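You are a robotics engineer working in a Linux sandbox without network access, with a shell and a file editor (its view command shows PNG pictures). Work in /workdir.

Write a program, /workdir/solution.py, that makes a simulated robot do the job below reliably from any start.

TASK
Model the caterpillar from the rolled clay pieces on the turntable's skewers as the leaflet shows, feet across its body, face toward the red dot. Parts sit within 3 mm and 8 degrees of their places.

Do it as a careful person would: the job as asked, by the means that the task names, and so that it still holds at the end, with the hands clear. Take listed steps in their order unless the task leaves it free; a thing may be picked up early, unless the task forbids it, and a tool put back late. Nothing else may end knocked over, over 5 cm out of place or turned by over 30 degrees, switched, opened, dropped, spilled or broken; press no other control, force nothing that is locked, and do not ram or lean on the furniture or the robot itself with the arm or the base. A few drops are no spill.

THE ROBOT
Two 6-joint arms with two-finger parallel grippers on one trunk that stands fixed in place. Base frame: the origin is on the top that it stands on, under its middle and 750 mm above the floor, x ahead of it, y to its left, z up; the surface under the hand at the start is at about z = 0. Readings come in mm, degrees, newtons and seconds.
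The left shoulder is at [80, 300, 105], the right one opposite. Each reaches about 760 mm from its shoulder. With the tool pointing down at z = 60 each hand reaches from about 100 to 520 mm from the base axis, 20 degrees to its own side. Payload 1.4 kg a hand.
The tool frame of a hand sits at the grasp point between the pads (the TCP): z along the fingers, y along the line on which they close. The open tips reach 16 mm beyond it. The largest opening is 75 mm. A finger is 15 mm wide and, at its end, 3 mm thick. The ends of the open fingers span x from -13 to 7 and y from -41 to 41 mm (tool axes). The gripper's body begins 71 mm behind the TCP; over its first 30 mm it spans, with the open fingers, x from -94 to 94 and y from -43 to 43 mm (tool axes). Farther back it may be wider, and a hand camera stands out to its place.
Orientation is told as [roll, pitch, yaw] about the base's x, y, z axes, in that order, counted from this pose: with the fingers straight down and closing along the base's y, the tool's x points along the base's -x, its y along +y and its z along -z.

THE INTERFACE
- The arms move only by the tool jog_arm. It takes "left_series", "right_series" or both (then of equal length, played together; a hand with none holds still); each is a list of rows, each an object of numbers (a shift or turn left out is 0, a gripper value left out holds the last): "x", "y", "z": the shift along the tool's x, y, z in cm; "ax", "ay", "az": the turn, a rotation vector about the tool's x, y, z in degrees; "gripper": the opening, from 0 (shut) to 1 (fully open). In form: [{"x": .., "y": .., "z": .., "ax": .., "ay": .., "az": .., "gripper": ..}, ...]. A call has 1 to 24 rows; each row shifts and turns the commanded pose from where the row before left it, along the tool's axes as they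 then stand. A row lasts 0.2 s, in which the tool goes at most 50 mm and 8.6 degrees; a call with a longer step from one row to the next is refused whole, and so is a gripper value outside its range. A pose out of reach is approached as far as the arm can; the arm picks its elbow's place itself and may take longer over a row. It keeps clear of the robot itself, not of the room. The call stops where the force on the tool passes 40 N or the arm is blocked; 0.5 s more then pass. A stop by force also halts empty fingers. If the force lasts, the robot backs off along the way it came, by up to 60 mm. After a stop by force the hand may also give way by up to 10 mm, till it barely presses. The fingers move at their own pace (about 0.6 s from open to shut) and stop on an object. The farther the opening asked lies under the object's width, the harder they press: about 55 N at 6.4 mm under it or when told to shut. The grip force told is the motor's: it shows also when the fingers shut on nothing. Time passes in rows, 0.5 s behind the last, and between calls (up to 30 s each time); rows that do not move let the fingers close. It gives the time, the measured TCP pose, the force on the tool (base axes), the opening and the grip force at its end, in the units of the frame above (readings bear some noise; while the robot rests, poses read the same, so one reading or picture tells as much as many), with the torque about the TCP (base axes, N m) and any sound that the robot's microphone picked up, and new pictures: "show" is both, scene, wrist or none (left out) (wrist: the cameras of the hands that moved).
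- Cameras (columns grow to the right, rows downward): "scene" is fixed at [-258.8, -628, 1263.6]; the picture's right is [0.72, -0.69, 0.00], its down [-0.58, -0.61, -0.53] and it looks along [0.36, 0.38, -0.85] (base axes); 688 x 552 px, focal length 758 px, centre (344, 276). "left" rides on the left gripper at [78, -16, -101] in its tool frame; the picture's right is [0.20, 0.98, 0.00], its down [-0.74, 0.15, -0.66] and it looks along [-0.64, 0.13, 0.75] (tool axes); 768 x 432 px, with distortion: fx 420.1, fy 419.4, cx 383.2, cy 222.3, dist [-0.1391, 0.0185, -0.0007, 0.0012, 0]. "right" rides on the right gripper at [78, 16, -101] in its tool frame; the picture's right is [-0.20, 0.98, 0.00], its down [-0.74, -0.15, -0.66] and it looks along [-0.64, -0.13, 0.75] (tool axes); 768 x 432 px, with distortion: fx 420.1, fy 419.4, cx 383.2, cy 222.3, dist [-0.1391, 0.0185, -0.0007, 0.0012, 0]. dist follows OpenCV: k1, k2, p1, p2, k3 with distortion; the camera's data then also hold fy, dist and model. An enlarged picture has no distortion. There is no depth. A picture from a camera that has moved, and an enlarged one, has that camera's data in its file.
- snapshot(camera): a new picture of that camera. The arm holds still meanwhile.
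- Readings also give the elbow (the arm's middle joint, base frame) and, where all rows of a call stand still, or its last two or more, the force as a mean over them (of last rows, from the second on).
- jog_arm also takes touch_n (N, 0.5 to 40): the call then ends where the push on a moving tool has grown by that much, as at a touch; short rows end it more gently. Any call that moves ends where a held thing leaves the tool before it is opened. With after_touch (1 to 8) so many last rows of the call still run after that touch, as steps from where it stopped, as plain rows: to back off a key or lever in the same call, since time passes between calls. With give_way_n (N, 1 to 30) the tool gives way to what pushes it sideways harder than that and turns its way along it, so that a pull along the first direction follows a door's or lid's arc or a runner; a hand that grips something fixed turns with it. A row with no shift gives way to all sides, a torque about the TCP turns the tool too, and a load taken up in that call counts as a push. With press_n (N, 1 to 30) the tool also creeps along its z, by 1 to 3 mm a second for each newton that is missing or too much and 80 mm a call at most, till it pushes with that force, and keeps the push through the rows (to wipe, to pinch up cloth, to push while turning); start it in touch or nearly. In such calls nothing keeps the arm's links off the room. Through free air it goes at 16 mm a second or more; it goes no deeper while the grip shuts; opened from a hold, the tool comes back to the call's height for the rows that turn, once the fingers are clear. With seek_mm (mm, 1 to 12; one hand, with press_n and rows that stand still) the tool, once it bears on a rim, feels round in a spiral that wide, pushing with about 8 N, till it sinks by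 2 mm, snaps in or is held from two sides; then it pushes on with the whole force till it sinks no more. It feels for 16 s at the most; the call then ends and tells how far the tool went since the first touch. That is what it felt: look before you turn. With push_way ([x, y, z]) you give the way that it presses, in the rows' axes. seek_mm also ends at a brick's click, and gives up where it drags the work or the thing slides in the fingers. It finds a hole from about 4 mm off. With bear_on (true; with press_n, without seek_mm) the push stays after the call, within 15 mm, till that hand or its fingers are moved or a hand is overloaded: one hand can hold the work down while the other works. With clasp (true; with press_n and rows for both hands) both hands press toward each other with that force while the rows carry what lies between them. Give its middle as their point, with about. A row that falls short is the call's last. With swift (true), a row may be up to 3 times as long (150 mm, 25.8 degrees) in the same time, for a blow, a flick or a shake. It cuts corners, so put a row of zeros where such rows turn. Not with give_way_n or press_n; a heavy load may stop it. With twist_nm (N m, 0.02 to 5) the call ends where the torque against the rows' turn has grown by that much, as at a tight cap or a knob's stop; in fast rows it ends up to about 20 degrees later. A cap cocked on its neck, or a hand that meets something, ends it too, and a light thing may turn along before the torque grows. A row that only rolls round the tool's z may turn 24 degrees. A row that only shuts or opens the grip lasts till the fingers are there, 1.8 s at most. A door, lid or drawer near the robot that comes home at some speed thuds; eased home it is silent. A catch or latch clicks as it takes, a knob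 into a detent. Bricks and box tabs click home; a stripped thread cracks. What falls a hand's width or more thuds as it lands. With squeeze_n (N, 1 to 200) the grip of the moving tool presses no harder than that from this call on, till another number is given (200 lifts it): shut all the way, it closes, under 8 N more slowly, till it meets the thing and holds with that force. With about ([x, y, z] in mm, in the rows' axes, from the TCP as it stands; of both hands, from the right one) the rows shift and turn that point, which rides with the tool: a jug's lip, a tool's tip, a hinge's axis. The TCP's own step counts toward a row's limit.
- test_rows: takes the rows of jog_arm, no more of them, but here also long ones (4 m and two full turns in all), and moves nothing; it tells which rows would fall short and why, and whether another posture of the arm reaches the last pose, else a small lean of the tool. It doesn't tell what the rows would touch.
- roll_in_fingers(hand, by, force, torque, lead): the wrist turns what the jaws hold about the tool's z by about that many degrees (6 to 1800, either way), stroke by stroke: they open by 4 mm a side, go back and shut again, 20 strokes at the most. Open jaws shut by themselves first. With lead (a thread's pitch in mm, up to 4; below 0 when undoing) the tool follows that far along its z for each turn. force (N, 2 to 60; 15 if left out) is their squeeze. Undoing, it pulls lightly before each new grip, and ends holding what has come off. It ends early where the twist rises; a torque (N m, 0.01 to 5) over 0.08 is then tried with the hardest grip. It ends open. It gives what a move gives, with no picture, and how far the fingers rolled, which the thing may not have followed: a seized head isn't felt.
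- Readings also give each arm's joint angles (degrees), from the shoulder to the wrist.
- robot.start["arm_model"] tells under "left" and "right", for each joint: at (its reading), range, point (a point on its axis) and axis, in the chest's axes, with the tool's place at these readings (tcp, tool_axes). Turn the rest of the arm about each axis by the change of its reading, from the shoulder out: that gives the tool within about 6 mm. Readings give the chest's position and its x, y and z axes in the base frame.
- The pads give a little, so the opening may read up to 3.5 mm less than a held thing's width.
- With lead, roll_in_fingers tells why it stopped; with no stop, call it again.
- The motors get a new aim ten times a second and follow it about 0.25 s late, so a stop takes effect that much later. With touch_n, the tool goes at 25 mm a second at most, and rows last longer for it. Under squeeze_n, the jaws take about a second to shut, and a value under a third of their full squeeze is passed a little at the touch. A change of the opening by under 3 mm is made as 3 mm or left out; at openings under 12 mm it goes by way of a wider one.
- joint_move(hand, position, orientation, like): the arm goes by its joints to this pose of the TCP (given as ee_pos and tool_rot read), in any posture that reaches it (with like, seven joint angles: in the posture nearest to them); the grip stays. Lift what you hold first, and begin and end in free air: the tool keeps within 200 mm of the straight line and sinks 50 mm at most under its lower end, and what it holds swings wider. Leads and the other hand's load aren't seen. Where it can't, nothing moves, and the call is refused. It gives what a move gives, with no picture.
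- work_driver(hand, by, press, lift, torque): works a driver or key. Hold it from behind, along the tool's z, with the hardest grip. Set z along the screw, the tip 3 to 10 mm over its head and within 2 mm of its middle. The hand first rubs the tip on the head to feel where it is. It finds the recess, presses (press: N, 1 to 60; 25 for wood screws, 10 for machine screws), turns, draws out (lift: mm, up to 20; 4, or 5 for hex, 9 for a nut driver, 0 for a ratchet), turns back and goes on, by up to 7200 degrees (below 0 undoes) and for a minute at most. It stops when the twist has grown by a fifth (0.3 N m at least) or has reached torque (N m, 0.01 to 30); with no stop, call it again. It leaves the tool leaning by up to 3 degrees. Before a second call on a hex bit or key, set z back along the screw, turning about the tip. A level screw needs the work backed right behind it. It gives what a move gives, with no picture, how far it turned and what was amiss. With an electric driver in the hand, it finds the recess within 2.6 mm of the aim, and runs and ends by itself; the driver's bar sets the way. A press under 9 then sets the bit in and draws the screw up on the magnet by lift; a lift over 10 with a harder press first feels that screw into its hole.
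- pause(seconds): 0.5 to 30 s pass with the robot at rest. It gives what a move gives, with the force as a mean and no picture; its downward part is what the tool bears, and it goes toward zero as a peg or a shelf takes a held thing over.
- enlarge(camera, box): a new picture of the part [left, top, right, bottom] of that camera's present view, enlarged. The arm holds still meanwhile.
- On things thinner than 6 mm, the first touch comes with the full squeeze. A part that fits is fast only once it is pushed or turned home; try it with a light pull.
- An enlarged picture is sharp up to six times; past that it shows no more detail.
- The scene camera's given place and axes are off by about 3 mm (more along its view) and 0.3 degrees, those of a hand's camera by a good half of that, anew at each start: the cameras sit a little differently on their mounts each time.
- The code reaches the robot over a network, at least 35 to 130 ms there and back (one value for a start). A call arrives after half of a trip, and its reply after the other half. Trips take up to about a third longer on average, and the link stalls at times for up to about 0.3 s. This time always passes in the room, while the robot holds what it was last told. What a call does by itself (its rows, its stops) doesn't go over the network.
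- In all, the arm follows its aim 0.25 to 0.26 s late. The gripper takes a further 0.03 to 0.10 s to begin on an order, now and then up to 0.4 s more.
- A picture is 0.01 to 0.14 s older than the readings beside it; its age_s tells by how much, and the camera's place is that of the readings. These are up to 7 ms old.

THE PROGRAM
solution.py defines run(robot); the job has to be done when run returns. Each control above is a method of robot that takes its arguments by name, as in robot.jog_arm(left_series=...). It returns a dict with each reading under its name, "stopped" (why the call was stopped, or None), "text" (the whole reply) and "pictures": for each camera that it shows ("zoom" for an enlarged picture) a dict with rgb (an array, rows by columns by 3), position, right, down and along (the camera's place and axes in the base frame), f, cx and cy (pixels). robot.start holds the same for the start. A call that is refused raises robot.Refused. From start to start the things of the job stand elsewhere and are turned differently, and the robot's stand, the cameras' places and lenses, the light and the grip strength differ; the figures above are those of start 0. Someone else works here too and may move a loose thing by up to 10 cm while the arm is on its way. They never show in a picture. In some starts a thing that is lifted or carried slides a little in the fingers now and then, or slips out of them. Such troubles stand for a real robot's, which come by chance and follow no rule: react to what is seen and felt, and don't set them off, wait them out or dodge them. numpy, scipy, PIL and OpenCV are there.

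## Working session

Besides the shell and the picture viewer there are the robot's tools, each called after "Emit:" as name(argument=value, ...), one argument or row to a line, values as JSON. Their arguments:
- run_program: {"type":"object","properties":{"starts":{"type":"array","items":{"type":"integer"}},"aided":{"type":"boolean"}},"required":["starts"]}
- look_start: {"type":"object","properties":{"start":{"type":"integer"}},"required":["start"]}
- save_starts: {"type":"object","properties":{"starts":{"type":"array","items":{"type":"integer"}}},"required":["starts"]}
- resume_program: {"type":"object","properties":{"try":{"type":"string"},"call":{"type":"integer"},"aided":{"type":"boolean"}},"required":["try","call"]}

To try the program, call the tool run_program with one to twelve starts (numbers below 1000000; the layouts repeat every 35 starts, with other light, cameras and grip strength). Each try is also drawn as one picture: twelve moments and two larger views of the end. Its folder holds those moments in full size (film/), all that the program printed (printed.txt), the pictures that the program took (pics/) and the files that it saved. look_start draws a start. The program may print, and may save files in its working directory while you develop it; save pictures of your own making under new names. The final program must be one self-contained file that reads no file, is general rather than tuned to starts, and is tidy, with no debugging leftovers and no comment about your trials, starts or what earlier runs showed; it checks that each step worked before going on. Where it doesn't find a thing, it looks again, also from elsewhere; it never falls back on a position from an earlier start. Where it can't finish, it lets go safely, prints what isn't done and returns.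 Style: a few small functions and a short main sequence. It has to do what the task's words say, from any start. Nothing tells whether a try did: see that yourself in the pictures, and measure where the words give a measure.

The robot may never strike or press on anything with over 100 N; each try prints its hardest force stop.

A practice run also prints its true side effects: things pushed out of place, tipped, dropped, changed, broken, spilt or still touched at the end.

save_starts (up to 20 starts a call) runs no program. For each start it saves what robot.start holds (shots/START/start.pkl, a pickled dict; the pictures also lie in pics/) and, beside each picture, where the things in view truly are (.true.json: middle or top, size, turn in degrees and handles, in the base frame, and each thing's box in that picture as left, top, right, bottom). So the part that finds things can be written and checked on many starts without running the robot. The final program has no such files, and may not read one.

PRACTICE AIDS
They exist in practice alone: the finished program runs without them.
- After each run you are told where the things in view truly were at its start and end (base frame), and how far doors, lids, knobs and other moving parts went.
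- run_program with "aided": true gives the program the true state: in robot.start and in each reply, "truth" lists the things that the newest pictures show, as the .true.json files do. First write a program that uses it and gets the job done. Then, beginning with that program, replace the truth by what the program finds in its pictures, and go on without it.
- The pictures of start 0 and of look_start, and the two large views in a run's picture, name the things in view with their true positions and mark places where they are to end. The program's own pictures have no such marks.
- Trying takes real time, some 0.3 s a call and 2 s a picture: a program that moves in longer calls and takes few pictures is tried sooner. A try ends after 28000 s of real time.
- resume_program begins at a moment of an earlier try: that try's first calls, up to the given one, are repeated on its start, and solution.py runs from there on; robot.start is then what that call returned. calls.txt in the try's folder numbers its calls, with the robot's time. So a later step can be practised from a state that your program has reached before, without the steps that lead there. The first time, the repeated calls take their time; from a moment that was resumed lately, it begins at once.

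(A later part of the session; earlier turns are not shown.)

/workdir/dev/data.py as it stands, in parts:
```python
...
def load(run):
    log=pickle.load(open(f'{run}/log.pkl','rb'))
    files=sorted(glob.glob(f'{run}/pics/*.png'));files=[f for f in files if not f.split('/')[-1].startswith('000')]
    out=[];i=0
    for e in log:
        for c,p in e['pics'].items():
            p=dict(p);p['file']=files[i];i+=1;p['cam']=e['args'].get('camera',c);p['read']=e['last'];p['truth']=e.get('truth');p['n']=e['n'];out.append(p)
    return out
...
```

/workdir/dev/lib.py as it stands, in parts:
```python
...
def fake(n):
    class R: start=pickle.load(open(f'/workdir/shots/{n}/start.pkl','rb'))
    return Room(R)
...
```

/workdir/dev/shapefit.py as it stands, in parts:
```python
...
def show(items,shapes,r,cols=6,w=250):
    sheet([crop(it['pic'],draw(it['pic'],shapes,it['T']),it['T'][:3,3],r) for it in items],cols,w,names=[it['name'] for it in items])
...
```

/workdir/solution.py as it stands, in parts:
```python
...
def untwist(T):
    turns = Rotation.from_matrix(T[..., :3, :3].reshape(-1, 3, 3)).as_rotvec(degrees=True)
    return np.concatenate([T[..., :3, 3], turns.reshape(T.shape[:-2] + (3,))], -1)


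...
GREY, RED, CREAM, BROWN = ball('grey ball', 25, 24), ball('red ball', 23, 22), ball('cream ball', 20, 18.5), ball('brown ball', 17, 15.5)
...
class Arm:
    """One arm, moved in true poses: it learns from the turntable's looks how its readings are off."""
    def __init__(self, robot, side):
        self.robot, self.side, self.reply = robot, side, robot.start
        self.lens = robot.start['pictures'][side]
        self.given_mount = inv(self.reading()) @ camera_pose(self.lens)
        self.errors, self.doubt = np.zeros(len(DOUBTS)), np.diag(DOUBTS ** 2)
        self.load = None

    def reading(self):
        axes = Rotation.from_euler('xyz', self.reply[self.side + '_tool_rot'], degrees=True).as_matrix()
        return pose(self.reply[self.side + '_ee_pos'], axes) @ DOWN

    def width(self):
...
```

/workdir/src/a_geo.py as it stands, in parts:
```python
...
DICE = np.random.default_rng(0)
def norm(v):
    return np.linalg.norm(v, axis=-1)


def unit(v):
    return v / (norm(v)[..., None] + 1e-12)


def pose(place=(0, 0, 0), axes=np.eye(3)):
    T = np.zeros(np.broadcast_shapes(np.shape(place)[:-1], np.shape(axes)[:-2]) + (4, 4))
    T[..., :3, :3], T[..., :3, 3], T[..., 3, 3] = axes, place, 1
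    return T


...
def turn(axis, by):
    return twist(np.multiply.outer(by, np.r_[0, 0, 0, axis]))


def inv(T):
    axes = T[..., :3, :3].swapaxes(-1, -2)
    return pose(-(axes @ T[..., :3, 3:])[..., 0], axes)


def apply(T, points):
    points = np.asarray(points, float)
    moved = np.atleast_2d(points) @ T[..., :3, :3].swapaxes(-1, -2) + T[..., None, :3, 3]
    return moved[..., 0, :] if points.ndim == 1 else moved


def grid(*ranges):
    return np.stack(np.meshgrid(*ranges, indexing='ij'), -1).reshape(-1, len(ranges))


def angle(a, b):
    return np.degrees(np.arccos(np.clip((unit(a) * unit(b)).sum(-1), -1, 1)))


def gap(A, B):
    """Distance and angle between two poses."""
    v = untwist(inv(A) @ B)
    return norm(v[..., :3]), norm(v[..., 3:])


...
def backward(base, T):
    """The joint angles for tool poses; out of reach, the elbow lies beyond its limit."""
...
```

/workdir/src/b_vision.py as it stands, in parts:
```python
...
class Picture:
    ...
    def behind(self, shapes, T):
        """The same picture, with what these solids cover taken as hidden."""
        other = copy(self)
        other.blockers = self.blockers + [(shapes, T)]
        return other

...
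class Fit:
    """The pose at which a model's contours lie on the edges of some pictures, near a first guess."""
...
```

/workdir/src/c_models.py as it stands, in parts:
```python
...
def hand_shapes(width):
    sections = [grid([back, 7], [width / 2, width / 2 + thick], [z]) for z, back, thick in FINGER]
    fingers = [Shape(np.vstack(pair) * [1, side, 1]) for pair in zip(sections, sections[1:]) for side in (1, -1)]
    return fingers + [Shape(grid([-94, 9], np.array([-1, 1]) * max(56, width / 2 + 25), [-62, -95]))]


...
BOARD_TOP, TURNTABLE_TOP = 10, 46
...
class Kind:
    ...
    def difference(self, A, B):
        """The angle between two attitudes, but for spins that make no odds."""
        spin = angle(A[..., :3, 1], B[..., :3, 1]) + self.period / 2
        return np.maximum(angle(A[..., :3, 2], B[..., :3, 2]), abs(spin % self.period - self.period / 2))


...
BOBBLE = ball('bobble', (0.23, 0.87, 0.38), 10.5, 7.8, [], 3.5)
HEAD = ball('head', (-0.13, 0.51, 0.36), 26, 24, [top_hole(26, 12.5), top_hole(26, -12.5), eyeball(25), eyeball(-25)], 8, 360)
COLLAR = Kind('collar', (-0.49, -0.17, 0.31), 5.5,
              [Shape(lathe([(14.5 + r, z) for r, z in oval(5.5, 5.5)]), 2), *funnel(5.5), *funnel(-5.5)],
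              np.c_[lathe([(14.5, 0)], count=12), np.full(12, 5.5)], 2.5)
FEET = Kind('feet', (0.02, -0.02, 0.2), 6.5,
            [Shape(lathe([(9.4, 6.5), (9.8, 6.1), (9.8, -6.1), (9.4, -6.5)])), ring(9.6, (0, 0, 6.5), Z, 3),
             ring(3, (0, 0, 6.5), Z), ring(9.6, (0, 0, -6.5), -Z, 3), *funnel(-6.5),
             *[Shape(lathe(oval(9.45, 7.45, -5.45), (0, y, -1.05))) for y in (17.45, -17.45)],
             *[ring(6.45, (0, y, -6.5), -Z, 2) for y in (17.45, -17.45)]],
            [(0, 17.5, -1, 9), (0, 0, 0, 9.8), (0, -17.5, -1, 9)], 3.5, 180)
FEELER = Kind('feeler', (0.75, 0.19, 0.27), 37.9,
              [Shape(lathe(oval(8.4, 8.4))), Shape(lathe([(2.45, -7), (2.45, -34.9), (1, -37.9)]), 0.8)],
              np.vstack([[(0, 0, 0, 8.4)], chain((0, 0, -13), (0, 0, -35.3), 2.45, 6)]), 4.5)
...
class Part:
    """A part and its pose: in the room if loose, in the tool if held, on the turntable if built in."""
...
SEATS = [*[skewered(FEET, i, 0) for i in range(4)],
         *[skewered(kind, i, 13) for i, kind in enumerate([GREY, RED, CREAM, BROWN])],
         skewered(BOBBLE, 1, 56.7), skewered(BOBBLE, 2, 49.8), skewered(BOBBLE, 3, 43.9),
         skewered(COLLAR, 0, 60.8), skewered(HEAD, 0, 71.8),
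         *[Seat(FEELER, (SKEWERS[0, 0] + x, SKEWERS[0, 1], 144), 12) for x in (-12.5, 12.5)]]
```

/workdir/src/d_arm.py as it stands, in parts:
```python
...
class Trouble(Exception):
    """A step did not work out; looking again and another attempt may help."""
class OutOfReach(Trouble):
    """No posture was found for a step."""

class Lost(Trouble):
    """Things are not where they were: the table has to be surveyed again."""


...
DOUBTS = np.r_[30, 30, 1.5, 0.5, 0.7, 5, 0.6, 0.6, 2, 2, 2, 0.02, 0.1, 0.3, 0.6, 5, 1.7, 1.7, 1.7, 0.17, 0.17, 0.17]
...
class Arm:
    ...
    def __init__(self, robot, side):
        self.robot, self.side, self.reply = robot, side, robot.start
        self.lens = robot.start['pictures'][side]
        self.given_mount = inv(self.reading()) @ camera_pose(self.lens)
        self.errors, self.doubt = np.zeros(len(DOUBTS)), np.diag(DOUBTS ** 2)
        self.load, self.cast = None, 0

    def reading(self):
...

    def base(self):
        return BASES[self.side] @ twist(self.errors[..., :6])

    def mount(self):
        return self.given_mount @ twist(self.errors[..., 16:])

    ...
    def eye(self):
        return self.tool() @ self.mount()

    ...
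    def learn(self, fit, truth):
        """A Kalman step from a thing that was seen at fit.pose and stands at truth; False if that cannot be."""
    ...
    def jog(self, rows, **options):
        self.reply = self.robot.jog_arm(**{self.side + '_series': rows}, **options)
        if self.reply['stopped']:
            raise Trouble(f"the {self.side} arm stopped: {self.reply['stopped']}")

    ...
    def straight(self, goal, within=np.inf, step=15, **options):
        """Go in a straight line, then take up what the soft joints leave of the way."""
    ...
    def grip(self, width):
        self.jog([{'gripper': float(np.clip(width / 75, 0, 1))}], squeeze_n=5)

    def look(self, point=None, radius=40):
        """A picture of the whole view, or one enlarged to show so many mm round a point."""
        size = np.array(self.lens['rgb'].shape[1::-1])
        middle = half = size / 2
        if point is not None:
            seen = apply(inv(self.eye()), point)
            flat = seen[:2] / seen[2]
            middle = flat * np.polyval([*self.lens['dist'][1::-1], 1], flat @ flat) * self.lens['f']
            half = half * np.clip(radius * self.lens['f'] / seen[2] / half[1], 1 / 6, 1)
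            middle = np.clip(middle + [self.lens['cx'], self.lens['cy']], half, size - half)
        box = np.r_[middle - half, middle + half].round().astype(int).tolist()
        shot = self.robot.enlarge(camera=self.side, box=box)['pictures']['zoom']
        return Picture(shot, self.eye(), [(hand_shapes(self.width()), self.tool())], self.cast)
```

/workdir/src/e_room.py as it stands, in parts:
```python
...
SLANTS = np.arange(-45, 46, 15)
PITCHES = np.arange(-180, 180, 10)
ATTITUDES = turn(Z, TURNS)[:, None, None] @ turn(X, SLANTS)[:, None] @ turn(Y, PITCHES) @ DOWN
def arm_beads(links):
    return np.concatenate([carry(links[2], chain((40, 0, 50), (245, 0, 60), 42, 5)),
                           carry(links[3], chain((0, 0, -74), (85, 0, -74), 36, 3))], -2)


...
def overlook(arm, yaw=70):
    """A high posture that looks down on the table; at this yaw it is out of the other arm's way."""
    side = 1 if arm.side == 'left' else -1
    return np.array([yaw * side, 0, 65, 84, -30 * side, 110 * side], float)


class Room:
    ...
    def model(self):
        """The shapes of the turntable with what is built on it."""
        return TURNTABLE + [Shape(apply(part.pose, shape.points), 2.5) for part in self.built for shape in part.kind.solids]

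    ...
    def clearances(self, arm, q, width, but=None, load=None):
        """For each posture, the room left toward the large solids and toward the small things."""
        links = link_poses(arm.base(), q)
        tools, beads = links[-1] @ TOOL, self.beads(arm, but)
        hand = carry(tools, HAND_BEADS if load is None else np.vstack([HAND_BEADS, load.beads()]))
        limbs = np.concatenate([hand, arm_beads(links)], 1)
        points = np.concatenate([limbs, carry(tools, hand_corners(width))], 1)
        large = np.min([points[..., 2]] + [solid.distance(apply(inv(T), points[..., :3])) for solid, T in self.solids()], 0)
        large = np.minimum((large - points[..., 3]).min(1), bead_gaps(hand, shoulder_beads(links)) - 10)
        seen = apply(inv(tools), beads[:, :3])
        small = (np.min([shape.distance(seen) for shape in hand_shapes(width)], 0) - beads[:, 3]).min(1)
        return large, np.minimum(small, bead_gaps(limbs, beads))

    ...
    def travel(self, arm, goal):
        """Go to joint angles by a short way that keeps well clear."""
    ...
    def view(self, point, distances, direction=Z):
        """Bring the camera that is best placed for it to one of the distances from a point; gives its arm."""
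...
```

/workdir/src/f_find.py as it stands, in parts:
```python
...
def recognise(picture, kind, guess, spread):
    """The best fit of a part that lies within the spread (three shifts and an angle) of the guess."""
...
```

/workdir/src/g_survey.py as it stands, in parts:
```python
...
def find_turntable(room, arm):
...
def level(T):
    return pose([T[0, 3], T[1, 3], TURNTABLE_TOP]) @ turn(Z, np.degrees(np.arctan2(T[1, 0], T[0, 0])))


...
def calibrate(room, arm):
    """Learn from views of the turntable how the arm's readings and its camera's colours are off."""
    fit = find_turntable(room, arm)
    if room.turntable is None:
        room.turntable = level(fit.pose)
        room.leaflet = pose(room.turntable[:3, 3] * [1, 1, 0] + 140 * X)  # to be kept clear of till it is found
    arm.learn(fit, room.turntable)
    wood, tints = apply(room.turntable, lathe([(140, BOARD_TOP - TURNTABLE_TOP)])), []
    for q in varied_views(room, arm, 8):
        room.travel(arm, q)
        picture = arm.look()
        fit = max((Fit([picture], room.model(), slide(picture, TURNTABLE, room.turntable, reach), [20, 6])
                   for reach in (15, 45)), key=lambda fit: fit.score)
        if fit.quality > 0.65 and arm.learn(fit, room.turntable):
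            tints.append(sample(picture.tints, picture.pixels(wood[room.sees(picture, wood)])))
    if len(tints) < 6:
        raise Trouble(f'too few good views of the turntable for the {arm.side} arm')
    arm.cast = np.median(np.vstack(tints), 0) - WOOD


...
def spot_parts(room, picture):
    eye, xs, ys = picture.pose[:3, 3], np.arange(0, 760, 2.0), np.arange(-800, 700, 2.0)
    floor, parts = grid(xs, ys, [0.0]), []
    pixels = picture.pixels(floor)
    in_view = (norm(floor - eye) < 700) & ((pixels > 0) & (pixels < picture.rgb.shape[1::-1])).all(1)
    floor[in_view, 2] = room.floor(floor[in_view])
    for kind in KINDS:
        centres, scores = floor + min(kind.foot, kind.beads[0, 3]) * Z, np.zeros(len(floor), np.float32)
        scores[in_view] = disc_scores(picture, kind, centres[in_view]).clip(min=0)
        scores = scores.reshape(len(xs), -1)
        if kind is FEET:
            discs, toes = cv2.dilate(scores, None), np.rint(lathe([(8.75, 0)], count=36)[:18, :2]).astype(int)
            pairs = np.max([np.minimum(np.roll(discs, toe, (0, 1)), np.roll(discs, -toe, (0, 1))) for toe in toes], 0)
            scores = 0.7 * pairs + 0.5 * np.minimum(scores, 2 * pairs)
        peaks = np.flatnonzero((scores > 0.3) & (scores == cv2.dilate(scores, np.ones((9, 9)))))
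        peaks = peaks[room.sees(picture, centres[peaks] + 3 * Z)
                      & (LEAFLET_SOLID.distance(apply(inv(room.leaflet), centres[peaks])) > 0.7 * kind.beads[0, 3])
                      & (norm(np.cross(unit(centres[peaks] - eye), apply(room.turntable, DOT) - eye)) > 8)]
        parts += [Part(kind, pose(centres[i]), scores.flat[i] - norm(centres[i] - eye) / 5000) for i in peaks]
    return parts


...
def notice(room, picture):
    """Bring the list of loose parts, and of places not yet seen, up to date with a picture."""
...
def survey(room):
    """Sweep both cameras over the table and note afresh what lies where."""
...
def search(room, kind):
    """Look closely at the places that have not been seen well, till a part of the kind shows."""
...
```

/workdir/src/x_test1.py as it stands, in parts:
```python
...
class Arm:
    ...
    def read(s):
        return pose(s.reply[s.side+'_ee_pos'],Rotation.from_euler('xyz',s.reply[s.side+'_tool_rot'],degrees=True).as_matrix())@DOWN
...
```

```bash
cd /workdir; cat > src/h_plan.py <<'E'


# ---------------------------------------------------------------- choosing grips and ways

OPEN, APPROACH, HOVER, DETOUR = 10, 45, 35, 25


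def raised(T, by):
    return pose(by * Z) @ T


def withdrawn(tools, by=APPROACH):
    return tools @ pose(-by * Z)


def pinching(kind, tools):
    """The tool poses that bring their origins between the fingertips, toward the edge that is lower."""
    x = 1 - 3 * np.clip(2 * tools[..., 2, 0], -1, 1)
    return tools @ pose(-np.multiply.outer(x, X) - (16 - kind.tip_room) * Z)


def grip_widths(kind):
    """The width pinched at each of the grid's attitudes in a part's frame; infinite where the pads would not hold."""
    across = ATTITUDES[:, :, :1, :3, 1]
    widths = np.ceil(2 * abs(across @ kind.skin.T).max(-1))
    firm = abs(across[..., 2]) * widths / 2 < max(min(kind.foot, kind.beads[0, 3]) - 6, 0.1)
    if kind is FEET:
        firm &= abs(across).max(-1) > 0.99
    if kind is HEAD:
        firm &= (abs(across @ unit(kind.circles[1:, :3]).T) < 0.9).all(-1)
    return np.broadcast_to(np.where(firm, widths, np.inf), ATTITUDES.shape[:3])


def way_costs(room, arm, stations, widths, but=None):
    """How awkward it is to pass through some tool poses with the fingers opened round these widths."""
    widths = np.broadcast_to(widths, stations[0].shape[:-2])
    costs = np.where(np.isfinite(widths), 0, np.inf)
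    for tools in stations:
        for width in np.unique(widths[np.isfinite(costs)]):
            chosen = np.isfinite(costs) & (widths == width)
            costs[chosen] = np.maximum(costs[chosen], room.costs(arm, tools[chosen], width + OPEN, (3, 8), but))
    return costs


def seating_costs(room, arm, seat, tools, widths):
    """For the tool poses at a seat: their costs, and how far short of it the part is best let go."""
    eyes = (tools @ arm.mount())[..., :3, 3] - (room.turntable @ seat.pose)[:3, 3]
    sight = ((angle(eyes, Z) - 38) / (7 if seat.kind is FEELER else 14)) ** 2
    widths = np.where(sight < 10, widths, np.inf)
    above = way_costs(room, arm, [raised(tools, seat.depth + HOVER), raised(tools, seat.depth)], widths)
    widths, heights = np.where(np.isfinite(above), widths, np.inf), np.minimum([2, 9, 18], seat.depth / 2)
    costs = np.array([way_costs(room, arm, [raised(tools, h), withdrawn(raised(tools, h))], widths) + h / 2 for h in heights])
    return np.maximum(above, costs.min(0)) + sight, heights[costs.argmin(0)]


def onward_costs(room, seat):
    """For each arm and each grip of the grid, the cost of bringing the part to its seat in that grip."""
    kind, onward = seat.kind, {}
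    for arm in room.arms:
        tools = room.turntable @ seat.pose @ pinching(kind, ATTITUDES)
        costs = seating_costs(room, arm, seat, tools, grip_widths(kind))[0]
        spins = 360 // kind.period
        onward[arm] = np.tile(costs.reshape(spins, -1, *costs.shape[1:]).min(0), (spins, 1, 1))
    return onward


def with_detour(onward):
    """A grip that cannot seat the part still serves to set it down more upright, or within the other arm's reach."""
    tilts = (angle(ATTITUDES[..., :3, 2], -Z) - 40).clip(min=0)
    return {arm: np.minimum(costs, DETOUR + tilts / 5) for arm, costs in onward.items()}


def best_grasp(room, part, onward):
    """The cost, arm, tool pose and pinched width of the best way to take a part."""
    tools, options = pinching(part.kind, part.pose @ ATTITUDES), []
    for arm, costs in onward.items():
        widths = np.where(np.isfinite(costs), grip_widths(part.kind), np.inf)
        costs = costs + way_costs(room, arm, [tools, withdrawn(tools), raised(tools, APPROACH)], widths, part)
        costs = costs + DICE.uniform(0, 0.5, costs.shape) + (arm is not room.busy)
        best = np.unravel_index(costs.argmin(), costs.shape)
        options.append((costs[best], arm, tools[best], widths[best]))
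    return min(options, key=lambda option: option[0])


def best_seating(room, arm, seat):
    """The tool pose at which the load would sit on its seat and the height to let go at, or None."""
    tools = room.turntable @ seat.pose @ turn(Z, np.arange(0, 360, seat.kind.period)) @ inv(arm.load.pose)
    costs, heights = seating_costs(room, arm, seat, tools, arm.width())
    return (tools[costs.argmin()], heights[costs.argmin()]) if costs.min() < DETOUR + 10 else None


def best_rest(room, arm, onward):
    """The tool pose for setting the load down on a free bit of the board, where it is then best taken again."""
    kind, beads = arm.load.kind, room.beads(arm, None)
    spots = apply(room.board, grid(np.arange(-115, 116, 10), np.arange(-350, 351, 10), [BOARD_TOP]))
    free = np.minimum((norm(spots[:, None] - beads[:, :3]) - beads[:, 3]).min(1), norm(spots - room.turntable[:3, 3]) - 118)
    taker = min(onward, key=lambda other: onward[other].min())
    far = np.max([norm(spots - other.base()[:3, 3]) for other in (arm, taker)], 0)
    costs = np.where(free > kind.radius + 12, (90 - free.clip(max=90)) / 10 + (far - 400).clip(min=0) / 25, np.inf)
    chosen = DICE.choice(np.argsort(costs)[:150], 4000)
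    attitudes = DICE.choice(ATTITUDES[:, abs(SLANTS) <= 30][:, :, abs(PITCHES) <= 60].reshape(-1, 4, 4), 4000)
    poses = pose(axes=(attitudes @ arm.load.pose)[:, :3, :3])
    heights = kind.height(poses)
    poses[:, :3, 3] = spots[chosen] + np.outer(heights, Z)
    tools = poses @ inv(arm.load.pose)
    costs = (costs[chosen] + heights - heights.min() + angle(poses[:, :3, 2], Z) / 5
             + way_costs(room, arm, [raised(tools, 1), withdrawn(tools), raised(tools, APPROACH)], arm.width()))
    if np.isinf(costs.min()):
        raise OutOfReach(f'no free place to set the {kind.name} down')
    best = min(np.argsort(costs)[:16], key=lambda i: costs[i] + min(
        best_grasp(room, Part(kind, settled(room, kind, poses[i])), onward)[0], DETOUR + 10))
    return raised(tools[best], 1)


def settled(room, kind, T):
    """A seen pose with what must hold for a part at rest; a spin that makes no odds brings its y axis level."""
    if kind is COLLAR and T[2, 2] < 0:
        T = T @ turn(X, 180)
    spin, tilt = np.degrees(np.arctan2(T[2, 1], T[2, 0])), angle(T[:3, 2], Z)
    T = T @ turn(Z, spin)
    if tilt < (50 if kind is BOBBLE else 6):
        T = T @ turn(Y, tilt)
    if kind.period > 15:
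        T = T @ turn(Z, -spin)
    floors = np.array([0, BOARD_TOP, TURNTABLE_TOP]) - (T[2, 3] - kind.height(T))
    sink = floors[abs(floors).argmin()]
    return raised(T, sink * (abs(sink) < 3.5))
E
cat > src/i_task.py <<'E'


# ---------------------------------------------------------------- the steps

def examine(room, part):
    """Look closely at a sighted part, from more sides if need be, till its pose is sure."""
    kind, bearing = part.kind, DICE.uniform(0, 360)
    for direction in [Z, *apply(turn(Z, bearing + np.array([0, 90, 180, 270, 45])), X + 0.8 * Z)]:
        arm = room.view(part.pose[:3, 3], (200, 250, 320), direction)
        notice(room, arm.look())
        part = min((p for p in room.loose if p.kind is kind), key=lambda p: gap(p.pose, part.pose)[0], default=None)
        if part is None:
            raise Trouble(f'the {kind.name} is no longer there')
        if norm(part.pose[:3, 3] - arm.eye()[:3, 3]) < 360:
            fit = recognise(arm.look(part.pose[:3, 3], kind.radius + 10), kind, pose(part.pose[:3, 3]), [4, 4, 8, 100])
            if is_sure(kind, fit):
                part.pose, part.score = settled(room, kind, fit.pose), 1
                return part
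    room.loose.remove(part)
    raise Trouble(f'the {kind.name} cannot be made out')


def is_sure(kind, fit):
    doubt = np.sqrt(np.diag(np.linalg.inv(fit.certainty)))[3:5].max()
    return fit.quality > 0.55 and (kind in (BOBBLE, FEELER) or fit.marks > (kind is HEAD) and doubt < 5)


def find(room, kind):
    search(room, kind)
    return examine(room, max((p for p in room.loose if p.kind is kind), key=lambda p: p.score + DICE.uniform(0, 0.1)))


def look_again(room, arm, part, spread):
    """The pose of a part that should be near where it was; None if it is not."""
    picture = arm.look(part.pose[:3, 3], part.kind.radius + 10)
    for other in room.built:
        picture = picture.behind(other.kind.solids, room.turntable @ other.pose)
    fit = recognise(picture, part.kind, part.pose, spread)
    return fit.pose if fit.quality > 0.5 else None


def ease(arm, goal, within=1):
    """Go gently to a pose near things; True if the tool got there, or touched only just short of it."""
    for _ in range(2):
        with suppress(Stopped):
            arm.straight(goal, within, touch_n=10)
        if gap(arm.tool(), goal)[0] < 4:
            return True
    return False


def approach(room, part, onward):
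    """Bring open fingers before a part and see that it lies as planned; gives the arm, its goal and the part's width."""
    kind = part.kind
    for _ in range(3):
        cost, arm, tool, width = best_grasp(room, part, onward)
        if np.isinf(cost):
            raise OutOfReach(f'no way to take the {kind.name}')
        arm.grip(width + OPEN)
        room.travel(arm, backward(arm.base(), withdrawn(tool)))
        planned, seen = part.pose, look_again(room, arm, part, [3, 3, 2, 25 if kind is FEELER else 8])
        if seen is None:
            break
        part.pose = seen if kind is not FEELER else settled(room, kind, seen)
        if gap(seen, planned)[0] < 6 and kind.difference(seen, planned) < 12:
            return arm, pose(seen[:3, 3] - planned[:3, 3]) @ tool, width
    raise Trouble(f'the {kind.name} does not lie as it did')


def grasp(room, part, onward):
    arm, tool, width = approach(room, part, onward)
    arm.straight(withdrawn(tool, 20), 2)
    if ease(arm, tool):
        arm.grip(0)
        if abs(arm.width() + 1 - width) < 3.5:
            arm.load = Part(part.kind, inv(arm.tool()) @ part.pose)
            arm.load.pose[1, 3] = 0
            return arm
    release(arm, width)
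    raise Trouble(f'the fingers missed the {part.kind.name}')


def release(arm, width):
    arm.load = None
    arm.grip(width + OPEN)
    arm.straight(withdrawn(arm.tool()))


def measure_load(room, arm):
    """See how the part sits in the fingers; gives by how much that has changed."""
    kind, before = arm.load.kind, arm.load.pose
    seen = look_again(room, arm, Part(kind, arm.tool() @ before), [3, 3, 3, 12]) if arm.holds() else None
    if seen is None:
        raise Trouble(f'the {kind.name} has slipped')
    arm.load.pose = inv(arm.tool()) @ seen
    return gap(arm.load.pose, before)[0], kind.difference(arm.load.pose, before)


def set_down(room, arm, onward):
    tool = best_rest(room, arm, onward)
    room.travel(arm, backward(arm.base(), raised(tool, APPROACH)))
    ease(arm, tool)
    part = Part(arm.load.kind, pose((arm.tool() @ arm.load.pose)[:3, 3]), 0.9)
    room.loose.append(part)
    release(arm, arm.width())
    return part


def fetch(room, seat):
    """Take up a part in a grip that can seat it, setting it down and taking it anew till it is so."""
    part, onward = find(room, seat.kind), onward_costs(room, seat)
    for _ in range(6):
        arm = grasp(room, part, with_detour(onward))
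        room.loose.remove(part)
        arm.straight(raised(arm.tool(), APPROACH))
        measure_load(room, arm)
        if best_seating(room, arm, seat):
            return arm
        part = examine(room, set_down(room, arm, onward))
    raise Trouble(f'no grip serves to seat the {seat.kind.name}')


def sight_turntable(room, arm):
    """Where the turntable stands as this camera sees it from here."""
    fit = Fit([arm.look()], room.model(), room.turntable, [2.5, 0.6], (10, 6, 4, 3))
    if fit.quality < 0.55:
        raise Lost('the turntable is not where it was')
    return fit.pose


def sight_seat(room, arm, seat):
    """The seat's pose as the camera sees it from here: a feeler goes by the head, all else by the turntable."""
    turntable = sight_turntable(room, arm)
    if seat.kind is not FEELER:
        return turntable @ seat.pose
    head = next(other for other in SEATS if other.kind is HEAD).pose
    picture = arm.look((turntable @ head)[:3, 3], 36)
    if arm.load:
        picture = picture.behind(FEELER.solids, arm.tool() @ arm.load.pose)
    fit = recognise(picture, HEAD, turntable @ head, [1.5, 1.5, 1.5, 5])
    if fit.quality < 0.5:
        raise Trouble('the head cannot be made out')
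    return pose((fit.pose @ inv(head) @ seat.pose)[:3, 3], turntable[:3, :3])


def tool_for(arm, goal):
    """The tool pose that brings the load to a goal with the least turn."""
    period = arm.load.kind.period
    tools = goal @ turn(Z, np.arange(0, 360, period if period > 15 else 1)) @ inv(arm.load.pose)
    return tools[gap(tools, arm.tool())[1].argmin()]


def thread_on(room, arm, seat):
    """Line the load up over its seat, see that it threads on, lower it and let go."""
    tool, height = best_seating(room, arm, seat)
    room.travel(arm, backward(arm.base(), raised(tool, seat.depth + HOVER)))
    for _ in range(4):
        measure_load(room, arm)
        goal = sight_seat(room, arm, seat)
        arm.straight(raised(tool_for(arm, goal), seat.depth + 8), 1.5)
        measure_load(room, arm)
        tool = tool_for(arm, goal)
        arm.straight(raised(tool, seat.depth + 3), 0.7)
        if ease(arm, raised(tool, max(seat.depth - 8, height)), 1.5) and np.less(measure_load(room, arm), (3, 10)).all():
            for above in np.linspace(max(seat.depth - 8, height), height, 2 + int(seat.depth / 20))[1:]:
                ease(arm, raised(tool, above), 2)
            return release(arm, arm.width())
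        arm.straight(raised(tool, seat.depth + HOVER))
    raise Trouble(f'the {seat.kind.name} does not thread on')


def inspect(room, seat):
    """The part that is on a seat's skewer, if any, and the seat's pose as seen with it."""
    point, side = (room.turntable @ seat.pose)[:3, 3], room.turntable[:3, 1]
    arm = room.view(point, (200, 250, 320), 1.2 * Z + side * np.sign(side @ (room.busy.base()[:3, 3] - point)))
    goal = sight_seat(room, arm, seat)
    seen = look_again(room, arm, Part(seat.kind, goal), [1.5, 1.5, 5, 10])
    threaded = seen is not None and norm((seen - goal)[:2, 3]) < 5 and angle(seen[:3, 2], Z) < 25
    return Part(seat.kind, seen) if threaded else None, goal


def straighten(room, seat):
    """See that a seat's part sits true, and turn or press it home if it does not; it then counts as built in."""
    for _ in range(4):
        part, goal = inspect(room, seat)
        if part is None:
            raise Lost(f'the {seat.kind.name} is not on its seat')
        if part.pose[2, 3] - goal[2, 3] < 2.5 and (seat.kind.period == 15 or seat.kind.difference(part.pose, goal) < 5):
            return room.built.append(Part(seat.kind, seat.pose))
        arm = grasp(room, part, dict.fromkeys(room.arms, np.zeros(ATTITUDES.shape[:3])))
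        try:
            ease(arm, tool_for(arm, goal))
        finally:
            release(arm, arm.width())
    raise Trouble(f'the {seat.kind.name} does not sit true')


def back_off(arm):
    """Rise straight up, as far as the arm can, to above the skewers."""
    for height in (220, 190, 160, 120, 80):
        with suppress(OutOfReach):
            return arm.straight(raised(arm.tool(), max(height - arm.tool()[2, 3], 10)))


def recover(room, trouble):
    """Get clear, find out what has moved, and empty the hand."""
    arm, lost = room.busy, isinstance(trouble, Lost)
    back_off(arm)
    if arm.load and not arm.holds():
        arm.load, lost = None, True
    seen = level(find_turntable(room, arm).pose)
    if np.greater(gap(seen, room.turntable), (5, 2)).any():
        room.turntable, lost = seen, True
    if lost:
        survey(room)
    if arm.load:
        set_down(room, arm, {arm: np.zeros(ATTITUDES.shape[:3])})


def build(room, seat):
    """Bring one part to its seat, with new attempts after any trouble."""
    trouble = None
    for _ in range(8):
        try:
            if trouble:
                recover(room, trouble)
            if not (trouble and inspect(room, seat)[0]):
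                thread_on(room, fetch(room, seat), seat)
            return straighten(room, seat)
        except Trouble as error:
            trouble = error
            print(f'{error}; trying again')
    raise trouble


def prepare(robot):
    """Calibrate both arms on the turntable and survey the table; begin anew if things move meanwhile."""
    room = Room(robot)
    for arm in room.arms:
        room.travel(arm, overlook(arm))
    for _ in range(4):
        try:
            room.turntable = None
            for arm in room.arms:
                calibrate(room, arm)
            if not room.arms[0].learn(find_turntable(room, room.arms[0]), room.turntable):
                raise Lost('the turntable was moved')
            survey(room)
            return room
        except Trouble as error:
            print(f'{error}; trying again')
    raise Trouble('the table cannot be surveyed')


def run(robot):
    room = prepare(robot)
    for seat in SEATS:
        build(room, seat)
    room.travel(room.busy, overlook(room.busy))
E
python3 - <<'E'
def sub(f,a,b,n=1):
    s=open(f).read();assert a in s,(f,a);open(f,'w').write(s.replace(a,b) if n==0 else s.replace(a,b,n))
sub('src/g_survey.py','> 0.7 * kind.beads[0, 3])','> 0.7 * kind.girth)')
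sub('src/g_survey.py','''            picture = arm.look()
            pictures.append(picture.behind(arm.load.kind.solids, arm.tool() @ arm.load.pose) if arm.load else picture)
''','''            pictures.append(arm.look())
''')
sub('src/g_survey.py','''    fit = find_turntable(room, arm)
    if room.turntable is None:''','''    arm.forget()
    fit = find_turntable(room, arm)
    if room.turntable is None:''')
sub('src/d_arm.py','''        self.errors, self.doubt = np.zeros(len(DOUBTS)), np.diag(DOUBTS ** 2)
        self.load, self.cast = None, 0
''','''        self.load = None
        self.forget()

    def forget(self):
        self.errors, self.doubt, self.cast = np.zeros(len(DOUBTS)), np.diag(DOUBTS ** 2), 0
''')
sub('src/d_arm.py','''    def base(self):''','''    def holds(self):
        return self.width() > 8

    def base(self):''')
sub('src/d_arm.py','''class Lost(Trouble):''','''class Stopped(Trouble):
    """A move ended early."""


class Lost(Trouble):''')
sub('src/d_arm.py','raise Trouble(f"the {self.side} arm stopped','raise Stopped(f"the {self.side} arm stopped')
sub('src/d_arm.py','''        return Picture(shot, self.eye(), [(hand_shapes(self.width()), self.tool())], self.cast)''','''        picture = Picture(shot, self.eye(), [(hand_shapes(self.width()), self.tool())], self.cast)
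        return picture.behind(self.load.kind.solids, self.tool() @ self.load.pose) if self.load and point is None else picture''')
sub('src/e_room.py','''        limbs = np.concatenate([hand, arm_beads(links)], 1)
''','''        limbs = np.concatenate([hand, arm_beads(links)], 1) + [0, 0, 0, 6]
''')
E
cat > /tmp/p1.py <<'E'
exec(open('/workdir/dev/lib.py').read())
room=fake(0)
for y,yaw in ((-56,-90),(-256,-90),(-51,163)):
    room.turntable=pose([376,y,46])@turn(Z,yaw);room.board=pose([356,y,0]);room.leaflet=room.board@pose([167.5,-14,0]);room.built=[]
    print('turntable',y,yaw)
    for seat in SEATS:
        t0=time.time();on=onward_costs(room,seat)
        out=[]
        for arm in room.arms:
            c=on[arm][:,3].min(0);ok=PITCHES[c<DETOUR]
            out.append(f"{arm.side} best {c.min():.1f} at {PITCHES[c.argmin()]} range {ok.min() if len(ok) else ''}..{ok.max() if len(ok) else ''}")
        print(f'{seat.kind.name:11}',f'{time.time()-t0:.1f}s',*out)
        room.built.append(Part(seat.kind,seat.pose))
E
python3 /tmp/p1.py
```

```text
turntable -56 -90
feet        0.1s left best 7.3 at -40 range -40..-30 right best 7.4 at -40 range -40..-30
feet        0.1s left best 10.8 at -40 range -40..-30 right best 2.3 at -20 range -40..30
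feet        0.1s left best 7.4 at -40 range -40..-40 right best 1.8 at -10 range -40..60
feet        0.1s left best 7.5 at 40 range 40..40 right best 1.2 at -10 range -40..60
grey ball   0.7s left best 1.1 at 70 range -40..70 right best 1.9 at 60 range -40..60
red ball    0.6s left best 4.5 at -30 range -40..-30 right best 2.7 at -20 range -40..50
cream ball  0.6s left best 5.0 at -30 range -40..-30 right best 2.6 at -20 range -40..70
brown ball  0.3s left best 10.3 at -30 range -40..-30 right best 1.8 at 0 range -40..70
bobble      0.1s left best 3.4 at 60 range -40..70 right best 2.3 at -20 range -40..60
bobble      0.2s left best 3.5 at 60 range -40..60 right best 1.6 at -10 range -40..60
bobble      0.2s left best 5.5 at -30 range -40..40 right best 1.2 at -10 range -40..70
collar      0.1s left best 2.2 at -20 range -40..70 right best 2.3 at -20 range -40..70
head        0.6s left best 1.4 at 70 range -40..70 right best 1.3 at 70 range -40..70
feeler      0.1s left best 1.4 at 70 range 50..70 right best 1.2 at 70 range 50..70
feeler      0.1s left best inf at -180 range .. right best 1.3 at 70 range 50..70
turntable -256 -90
feet        0.1s left best inf at -180 range .. right best 7.4 at -40 range -40..20
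feet        0.1s left best inf at -180 range .. right best 2.3 at 10 range -40..30
feet        0.1s left best inf at -180 range .. right best 1.6 at 0 range -40..20
feet        0.1s left best inf at -180 range .. right best 1.0 at 0 range -40..10
grey ball   0.5s left best inf at -180 range .. right best 1.1 at 70 range -40..70
red ball    0.4s left best inf at -180 range .. right best 1.8 at 10 range -40..50
cream ball  0.4s left best inf at -180 range .. right best 1.7 at 10 range -40..70
brown ball  0.3s left best inf at -180 range .. right best 1.1 at 0 range -40..70
bobble      0.1s left best inf at -180 range .. right best 1.3 at -10 range -40..50
bobble      0.2s left best inf at -180 range .. right best 1.2 at -10 range -40..60
bobble      0.1s left best inf at -180 range .. right best 1.3 at -10 range -40..70
collar      0.1s left best inf at -180 range .. right best 1.5 at -10 range -40..70
head        0.5s left best inf at -180 range .. right best 2.1 at 60 range -40..70
feeler      0.0s left best inf at -180 range .. right best 1.3 at 70 range 50..70
feeler      0.0s left best inf at -180 range .. right best 6.3 at 60 range 50..60
turntable -51 163
feet        0.1s left best 7.8 at 50 range 50..50 right best 7.4 at -40 range -40..-30
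feet        0.1s left best 4.3 at -30 range -40..40 right best 2.3 at -20 range -40..30
feet        0.1s left best 2.3 at -20 range -40..40 right best 1.4 at -10 range -40..60
feet        0.1s left best 1.9 at -10 range -40..60 right best 1.5 at -10 range -40..60
grey ball   0.5s left best 3.6 at 50 range -40..50 right best 4.1 at 50 range -40..60
red ball    0.7s left best 4.5 at -30 range -40..-30 right best 2.5 at -20 range -40..50
cream ball  0.8s left best 2.6 at -20 range -40..-20 right best 2.0 at 10 range -40..70
brown ball  0.5s left best 3.7 at -20 range -40..70 right best 1.8 at 10 range -40..70
bobble      0.2s left best 3.8 at 60 range -40..70 right best 2.3 at -20 range -40..70
bobble      0.2s left best 2.3 at -20 range -40..70 right best 1.6 at -10 range -40..60
bobble      0.2s left best 2.1 at -10 range -40..70 right best 1.6 at -10 range -40..70
collar      0.2s left best 4.0 at 50 range -40..60 right best 3.2 at -20 range -40..60
head        0.4s left best 1.9 at 60 range -40..70 right best 2.9 at 60 range -40..60
feeler      0.1s left best 1.4 at 70 range 50..70 right best 1.3 at 70 range 50..70
feeler      0.1s left best 5.6 at 60 range 50..60 right best inf at -180 range ..
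```

```bash
cd /workdir; cat > src/y_dev.py <<'E'

import pickle,time,sys,traceback
np.set_printoptions(precision=1,suppress=True,linewidth=200)
LOG=[];DEV={'t':0,'calls':0,'room':None,'truth':None}
NAMES={'pair of clay feet':FEET,'grey clay ball':GREY,'red clay ball':RED,'cream clay ball':CREAM,'brown clay ball':BROWN,'yellow clay bobble':BOBBLE,'blue clay collar':COLLAR,'green clay head':HEAD,'red clay feeler':FEELER}
_file=open('dev.txt','w')
def note(*a): print(f"[{DEV['calls']} t{DEV['t']:.0f} v{len(LOG)}]",*a,file=_file,flush=True)
class Spy:
    def __init__(s,robot): s.robot=robot;s.start=robot.start;s.Refused=robot.Refused
    def __getattr__(s,name):
        def call(**k):
            r=getattr(s.robot,name)(**k);DEV['calls']+=1;DEV['t']=r.get('t',DEV['t'])
            if r.get('pictures'): DEV['truth']=r.get('truth')
            if r.get('stopped'): note('STOP',r['stopped'])
            if 'sound' in r.get('text','').lower(): note('SOUND',[l for l in r['text'].split('\n') if 'sound' in l.lower()])
            return r
        return call
_look=Arm.look
def look(arm,point=None,radius=40):
    pic=_look(arm,point,radius);fr=sys._getframe(1);tag=fr.f_code.co_name
    if tag=='look_again': tag=fr.f_back.f_code.co_name
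    f=f'v{len(LOG):03d}_{tag}.jpg';room=DEV['room']
    LOG.append(dict(file=f,tag=tag,f=pic.f,cx=pic.centre[0],cy=pic.centre[1],eye=pic.pose,tool=arm.tool(),width=arm.width(),side=arm.side,truth=DEV['truth'],reading=arm.reading(),point=point,cast=arm.cast,call=DEV['calls'],
        load=arm.load and (arm.load.kind.name,arm.load.pose.copy()),turntable=room.turntable,board=room.board,leaflet=room.leaflet,built=len(room.built),loose=[(p.kind.name,p.pose,p.score) for p in room.loose],errors=[a.errors for a in room.arms],fits=[]))
    cv2.imwrite(f,pic.rgb[:,:,::-1],[cv2.IMWRITE_JPEG_QUALITY,97,cv2.IMWRITE_JPEG_SAMPLING_FACTOR,cv2.IMWRITE_JPEG_SAMPLING_FACTOR_444])
    if len(LOG)%10==0: pickle.dump(LOG,open('log.pkl','wb'))
    return pic
Arm.look=look
_init=Room.__init__
def init(s,robot): _init(s,robot);DEV['room']=s
Room.__init__=init
_recognise=recognise
def recognise(picture,kind,guess,spread):
    fit=_recognise(picture,kind,guess,spread);LOG[-1]['fits'].append((kind.name,guess,spread,fit.pose,fit.quality,fit.marks))
    T=[t for t in DEV['truth'] or [] if NAMES.get(t['name']) is kind];t=min(T,key=lambda t:norm(t['centre']-fit.pose[:3,3]),default=None)
    note('  ',LOG[-1]['tag'],kind.name,f'q{fit.quality:.2f} m{fit.marks} at',fit.pose[:3,3],f'tilt {angle(fit.pose[:3,2],Z):.0f} moved',(fit.pose-guess)[:3,3],f'{kind.difference(fit.pose,guess):.1f}',*(('true',t['centre'],t['tilt'],t['yaw']) if t else ()))
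    return fit
_straight=Arm.straight
def straight(arm,goal,within=np.inf,**k):
    n=DEV['calls']
    try: return _straight(arm,goal,within,**k)
    finally:
        if within<100: note('      straight',within,DEV['calls']-n,'err',(arm.tool()-goal)[:3,3],f'{gap(arm.tool(),goal)[1]:.1f}deg F',np.array(arm.reply[arm.side+'_wrist_force']),arm.width())
Arm.straight=straight
def spy(name,show):
    f=globals()[name]
    def g(*a,**k):
        try: r=f(*a,**k)
        except Trouble as e: note(name,'TROUBLE',type(e).__name__,e);raise
        s=show(r,*a)
        if s: note(name,*s)
        return r
    globals()[name]=g
def att(T): return f'pitch {np.degrees(np.arcsin(T[2,0])):.0f} slant {np.degrees(np.arcsin(T[2,1])):.0f}'
spy('best_grasp',lambda r,room,part,on:sys._getframe(2).f_code.co_name=='approach' and (part.kind.name,f'{r[0]:.1f}',r[1].side,att(r[2]),r[3]))
spy('best_seating',lambda r,*a:(att(r[0]),r[1]) if r else ('none',))
spy('best_rest',lambda r,room,arm,on:(r[:3,3],att(r),f'tilt {angle((r@arm.load.pose)[:3,2],Z):.0f}'))
spy('sight_turntable',lambda r,room,arm:(untwist(inv(room.turntable)@r),))
spy('calibrate',lambda r,room,arm:(arm.side,arm.errors,arm.cast*100))
spy('survey',lambda r,room:(len(room.loose),*[f'{p.kind.name[:5]} {p.score:.2f} {p.pose[:2,3].astype(int)}' for p in room.loose]))
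spy('inspect',lambda r,room,seat:(seat.kind.name,untwist(inv(r[1])@r[0].pose) if r[0] else None))
spy('build',lambda r,room,seat:(seat.kind.name,'DONE',f'cpu {time.process_time():.0f}'))
for _n in ('recover','examine','approach','grasp','thread_on','straighten','search','fetch'): spy(_n,lambda *a:None)
_run=run
def run(robot):
    try: _run(Spy(robot))
    except Exception: note(traceback.format_exc());print(traceback.format_exc()[-600:])
    pickle.dump(LOG,open('log.pkl','wb'));print('built',len(DEV['room'].built),'t',DEV['t'],'calls',DEV['calls'],'pics',len(LOG))
E
cat > mk.sh <<'E'
#!/bin/sh
cd /workdir
if [ "$1" = final ]; then cat src/[a-w]_*.py > solution.py; else cat src/[a-w]_*.py src/y_dev.py > solution.py; fi
python3 -c "import ast;ast.parse(open('solution.py').read())"; wc -l solution.py
E
chmod +x mk.sh; ./mk.sh; python3 -m pyflakes solution.py 2>/dev/null | head
```

```text
1439 solution.py
```

Emit:
run_program(
  starts=[7,10],
  aided=true,
)

```text
start 7: the program ran to its end; ended at 1089 s after 619 calls; force stops 0; side effects: none; picture: runs/014_start7/film.png
truly, at the start (base frame, mm): modelling turntable middle [376.0, -56.0, 74.0], turned -90.0 degrees; pair of clay feet middle [319.0, 293.0, 17.0], turned -43.0 degrees; grey clay ball middle [237.0, 245.0, 34.0], turned -65.0 degrees; pair of clay feet middle [421.0, 298.0, 17.0], turned 122.0 degrees; red clay ball middle [294.0, 161.0, 32.0], turned 175.0 degrees; yellow clay bobble middle [182.0, -217.0, 9.0], turned 141.0 degrees; pair of clay feet middle [199.0, 135.0, 17.0], turned -7.0 degrees; cream clay ball middle [553.0, 257.0, 19.0], turned 76.0 degrees; yellow clay bobble middle [377.0, -354.0, 19.0], turned 121.0 degrees; pair of clay feet middle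 [255.0, 335.0, 17.0], turned 31.0 degrees; brown clay ball middle [463.0, 172.0, 25.0], turned 176.0 degrees; yellow clay bobble middle [300.0, -476.0, 9.0], turned 90.0 degrees; blue clay collar middle [299.0, -398.0, 16.0], turned -1.0 degrees; green clay head middle [435.0, -310.0, 35.0], turned -73.0 degrees; red clay feeler middle [254.0, -270.0, 16.0], turned -142.0 degrees; red clay feeler middle [186.0, -169.0, 6.0], turned -9.0 degrees
truly, at the end (base frame, mm): modelling turntable middle [376.0, -56.0, 74.0], turned -90.0 degrees; pair of clay feet middle [371.0, 2.0, 53.0], turned -88.0 degrees; grey clay ball middle [372.0, 2.0, 83.0], turned 46.0 degrees; pair of clay feet middle [382.0, -48.0, 53.0], turned 90.0 degrees; red clay ball middle [382.0, -48.0, 81.0], turned -109.0 degrees; yellow clay bobble middle [182.0, -217.0, 9.0], turned 141.0 degrees; pair of clay feet middle [368.0, -132.0, 53.0], turned 90.0 degrees; cream clay ball middle [632.0, 206.0, 20.0], turned 52.0 degrees; yellow clay bobble middle [377.0, -354.0, 19.0], turned 121.0 degrees; pair of clay feet middle [378.0, -93.0, 53.0], turned 89.0 degrees; brown clay ball middle [463.0, 172.0, 25.0], turned 176.0 degrees; yellow clay bobble middle [300.0, -476.0, 9.0], turned 90.0 degrees; blue clay collar middle [299.0, -398.0, 16.0], turned -1.0 degrees; green clay head middle [435.0, -310.0, 35.0], turned -73.0 degrees; red clay feeler middle [254.0, -270.0, 16.0], turned -142.0 degrees; red clay feeler middle [186.0, -169.0, 6.0], turned -9.0 degrees
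the right arm stopped: stopped in row 5 (right hand): the held thing left the tool; the commanded pose is now the measured one; trying again
the red ball cannot be made out; trying again
the cream ball cannot be made out; trying again
the cream ball cannot be made out; trying again
the cream ball cannot be made out; trying again
the cream ball cannot be made out; trying again
the cream ball cannot be made out; trying again
the cream ball cannot be made out; trying again
the cream ball cannot be made out; trying again
the cream ball cannot be made out; trying again
e 1419, in g
    try: r=f(*a,**k)
           ~^^^^^^^^
  File "solution.py", line 1223, in fetch
    part, onward = find(room, seat.kind), onward_costs(room, seat)
                   ~~~~^^^^^^^^^^^^^^^^^
  File "solution.py", line 1142, in find
    return examine(room, max((p for p in room.loose if p.kind is kind), key=lambda p: p.score + DICE.uniform(0, 0.1)))
  File "solution.py", line 1419, in g
    try: r=f(*a,**k)
           ~^^^^^^^^
  File "solution.py", line 1132, in examine
    raise Trouble(f'the {kind.name} cannot be made out')
<run_path>.Trouble: the cream ball cannot be made out

built 6 t 1088.6 calls 619 pics 241

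start 10: the program ran to its end; ended at 1004 s after 722 calls; force stops 0; side effects: none; picture: runs/014_start10/film.png
truly, at the start (base frame, mm): modelling turntable middle [376.0, -106.0, 74.0], turned -90.0 degrees; grey clay ball middle [418.0, 253.0, 34.0], turned -169.0 degrees; pair of clay feet middle [320.0, 205.0, 17.0], turned 93.0 degrees; yellow clay bobble middle [340.0, -527.0, 9.0], turned 112.0 degrees; pair of clay feet middle [215.0, 366.0, 7.0], turned -49.0 degrees; cream clay ball middle [488.0, 251.0, 29.0], turned 60.0 degrees; yellow clay bobble middle [337.0, -361.0, 19.0], turned -46.0 degrees; pair of clay feet middle [318.0, 264.0, 17.0], turned 28.0 degrees; brown clay ball middle [237.0, 220.0, 25.0], turned 24.0 degrees; yellow clay bobble middle [200.0, -398.0, 19.0], turned 1.0 degrees; blue clay collar middle [483.0, -370.0, 16.0], turned -30.0 degrees; green clay head middle [218.0, -459.0, 35.0], turned -40.0 degrees; red clay feeler middle [223.0, -139.0, 16.0], turned -24.0 degrees; red clay feeler middle [297.0, -416.0, 16.0], turned -135.0 degrees; caterpillar ware board middle [356.0, -106.0, 12.0], turned -90.0 degrees; caterpillar leaflet middle [620.0, -120.0, 133.0], turned -90.0 degrees
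truly, at the end (base frame, mm): modelling turntable middle [376.0, -106.0, 74.0], turned -90.0 degrees; pair of clay feet middle [368.0, -181.0, 53.0], turned -87.0 degrees; grey clay ball middle [372.0, -47.0, 83.0], turned 98.0 degrees; pair of clay feet middle [382.0, -98.0, 53.0], turned 90.0 degrees; red clay ball middle [382.0, -98.0, 81.0], turned -158.0 degrees; yellow clay bobble middle [381.0, -98.0, 112.0], turned -122.0 degrees; pair of clay feet middle [378.0, -142.0, 53.0], turned 90.0 degrees; cream clay ball middle [377.0, -143.0, 78.0], turned 8.0 degrees; yellow clay bobble middle [367.0, -181.0, 99.0], turned 41.0 degrees; pair of clay feet middle [371.0, -48.0, 53.0], turned 90.0 degrees; brown clay ball middle [367.0, -181.0, 74.0], turned 28.0 degrees; yellow clay bobble middle [378.0, -142.0, 105.0], turned 89.0 degrees; blue clay collar middle [371.0, -48.0, 112.0], turned 69.0 degrees; green clay head middle [371.0, -47.0, 143.0], turned -92.0 degrees; red clay feeler middle [373.0, -32.0, 174.0], turned -75.0 degrees; red clay feeler middle [371.0, -61.0, 174.0], turned -33.0 degrees
built 15 t 1004.2 calls 722 pics 200
```

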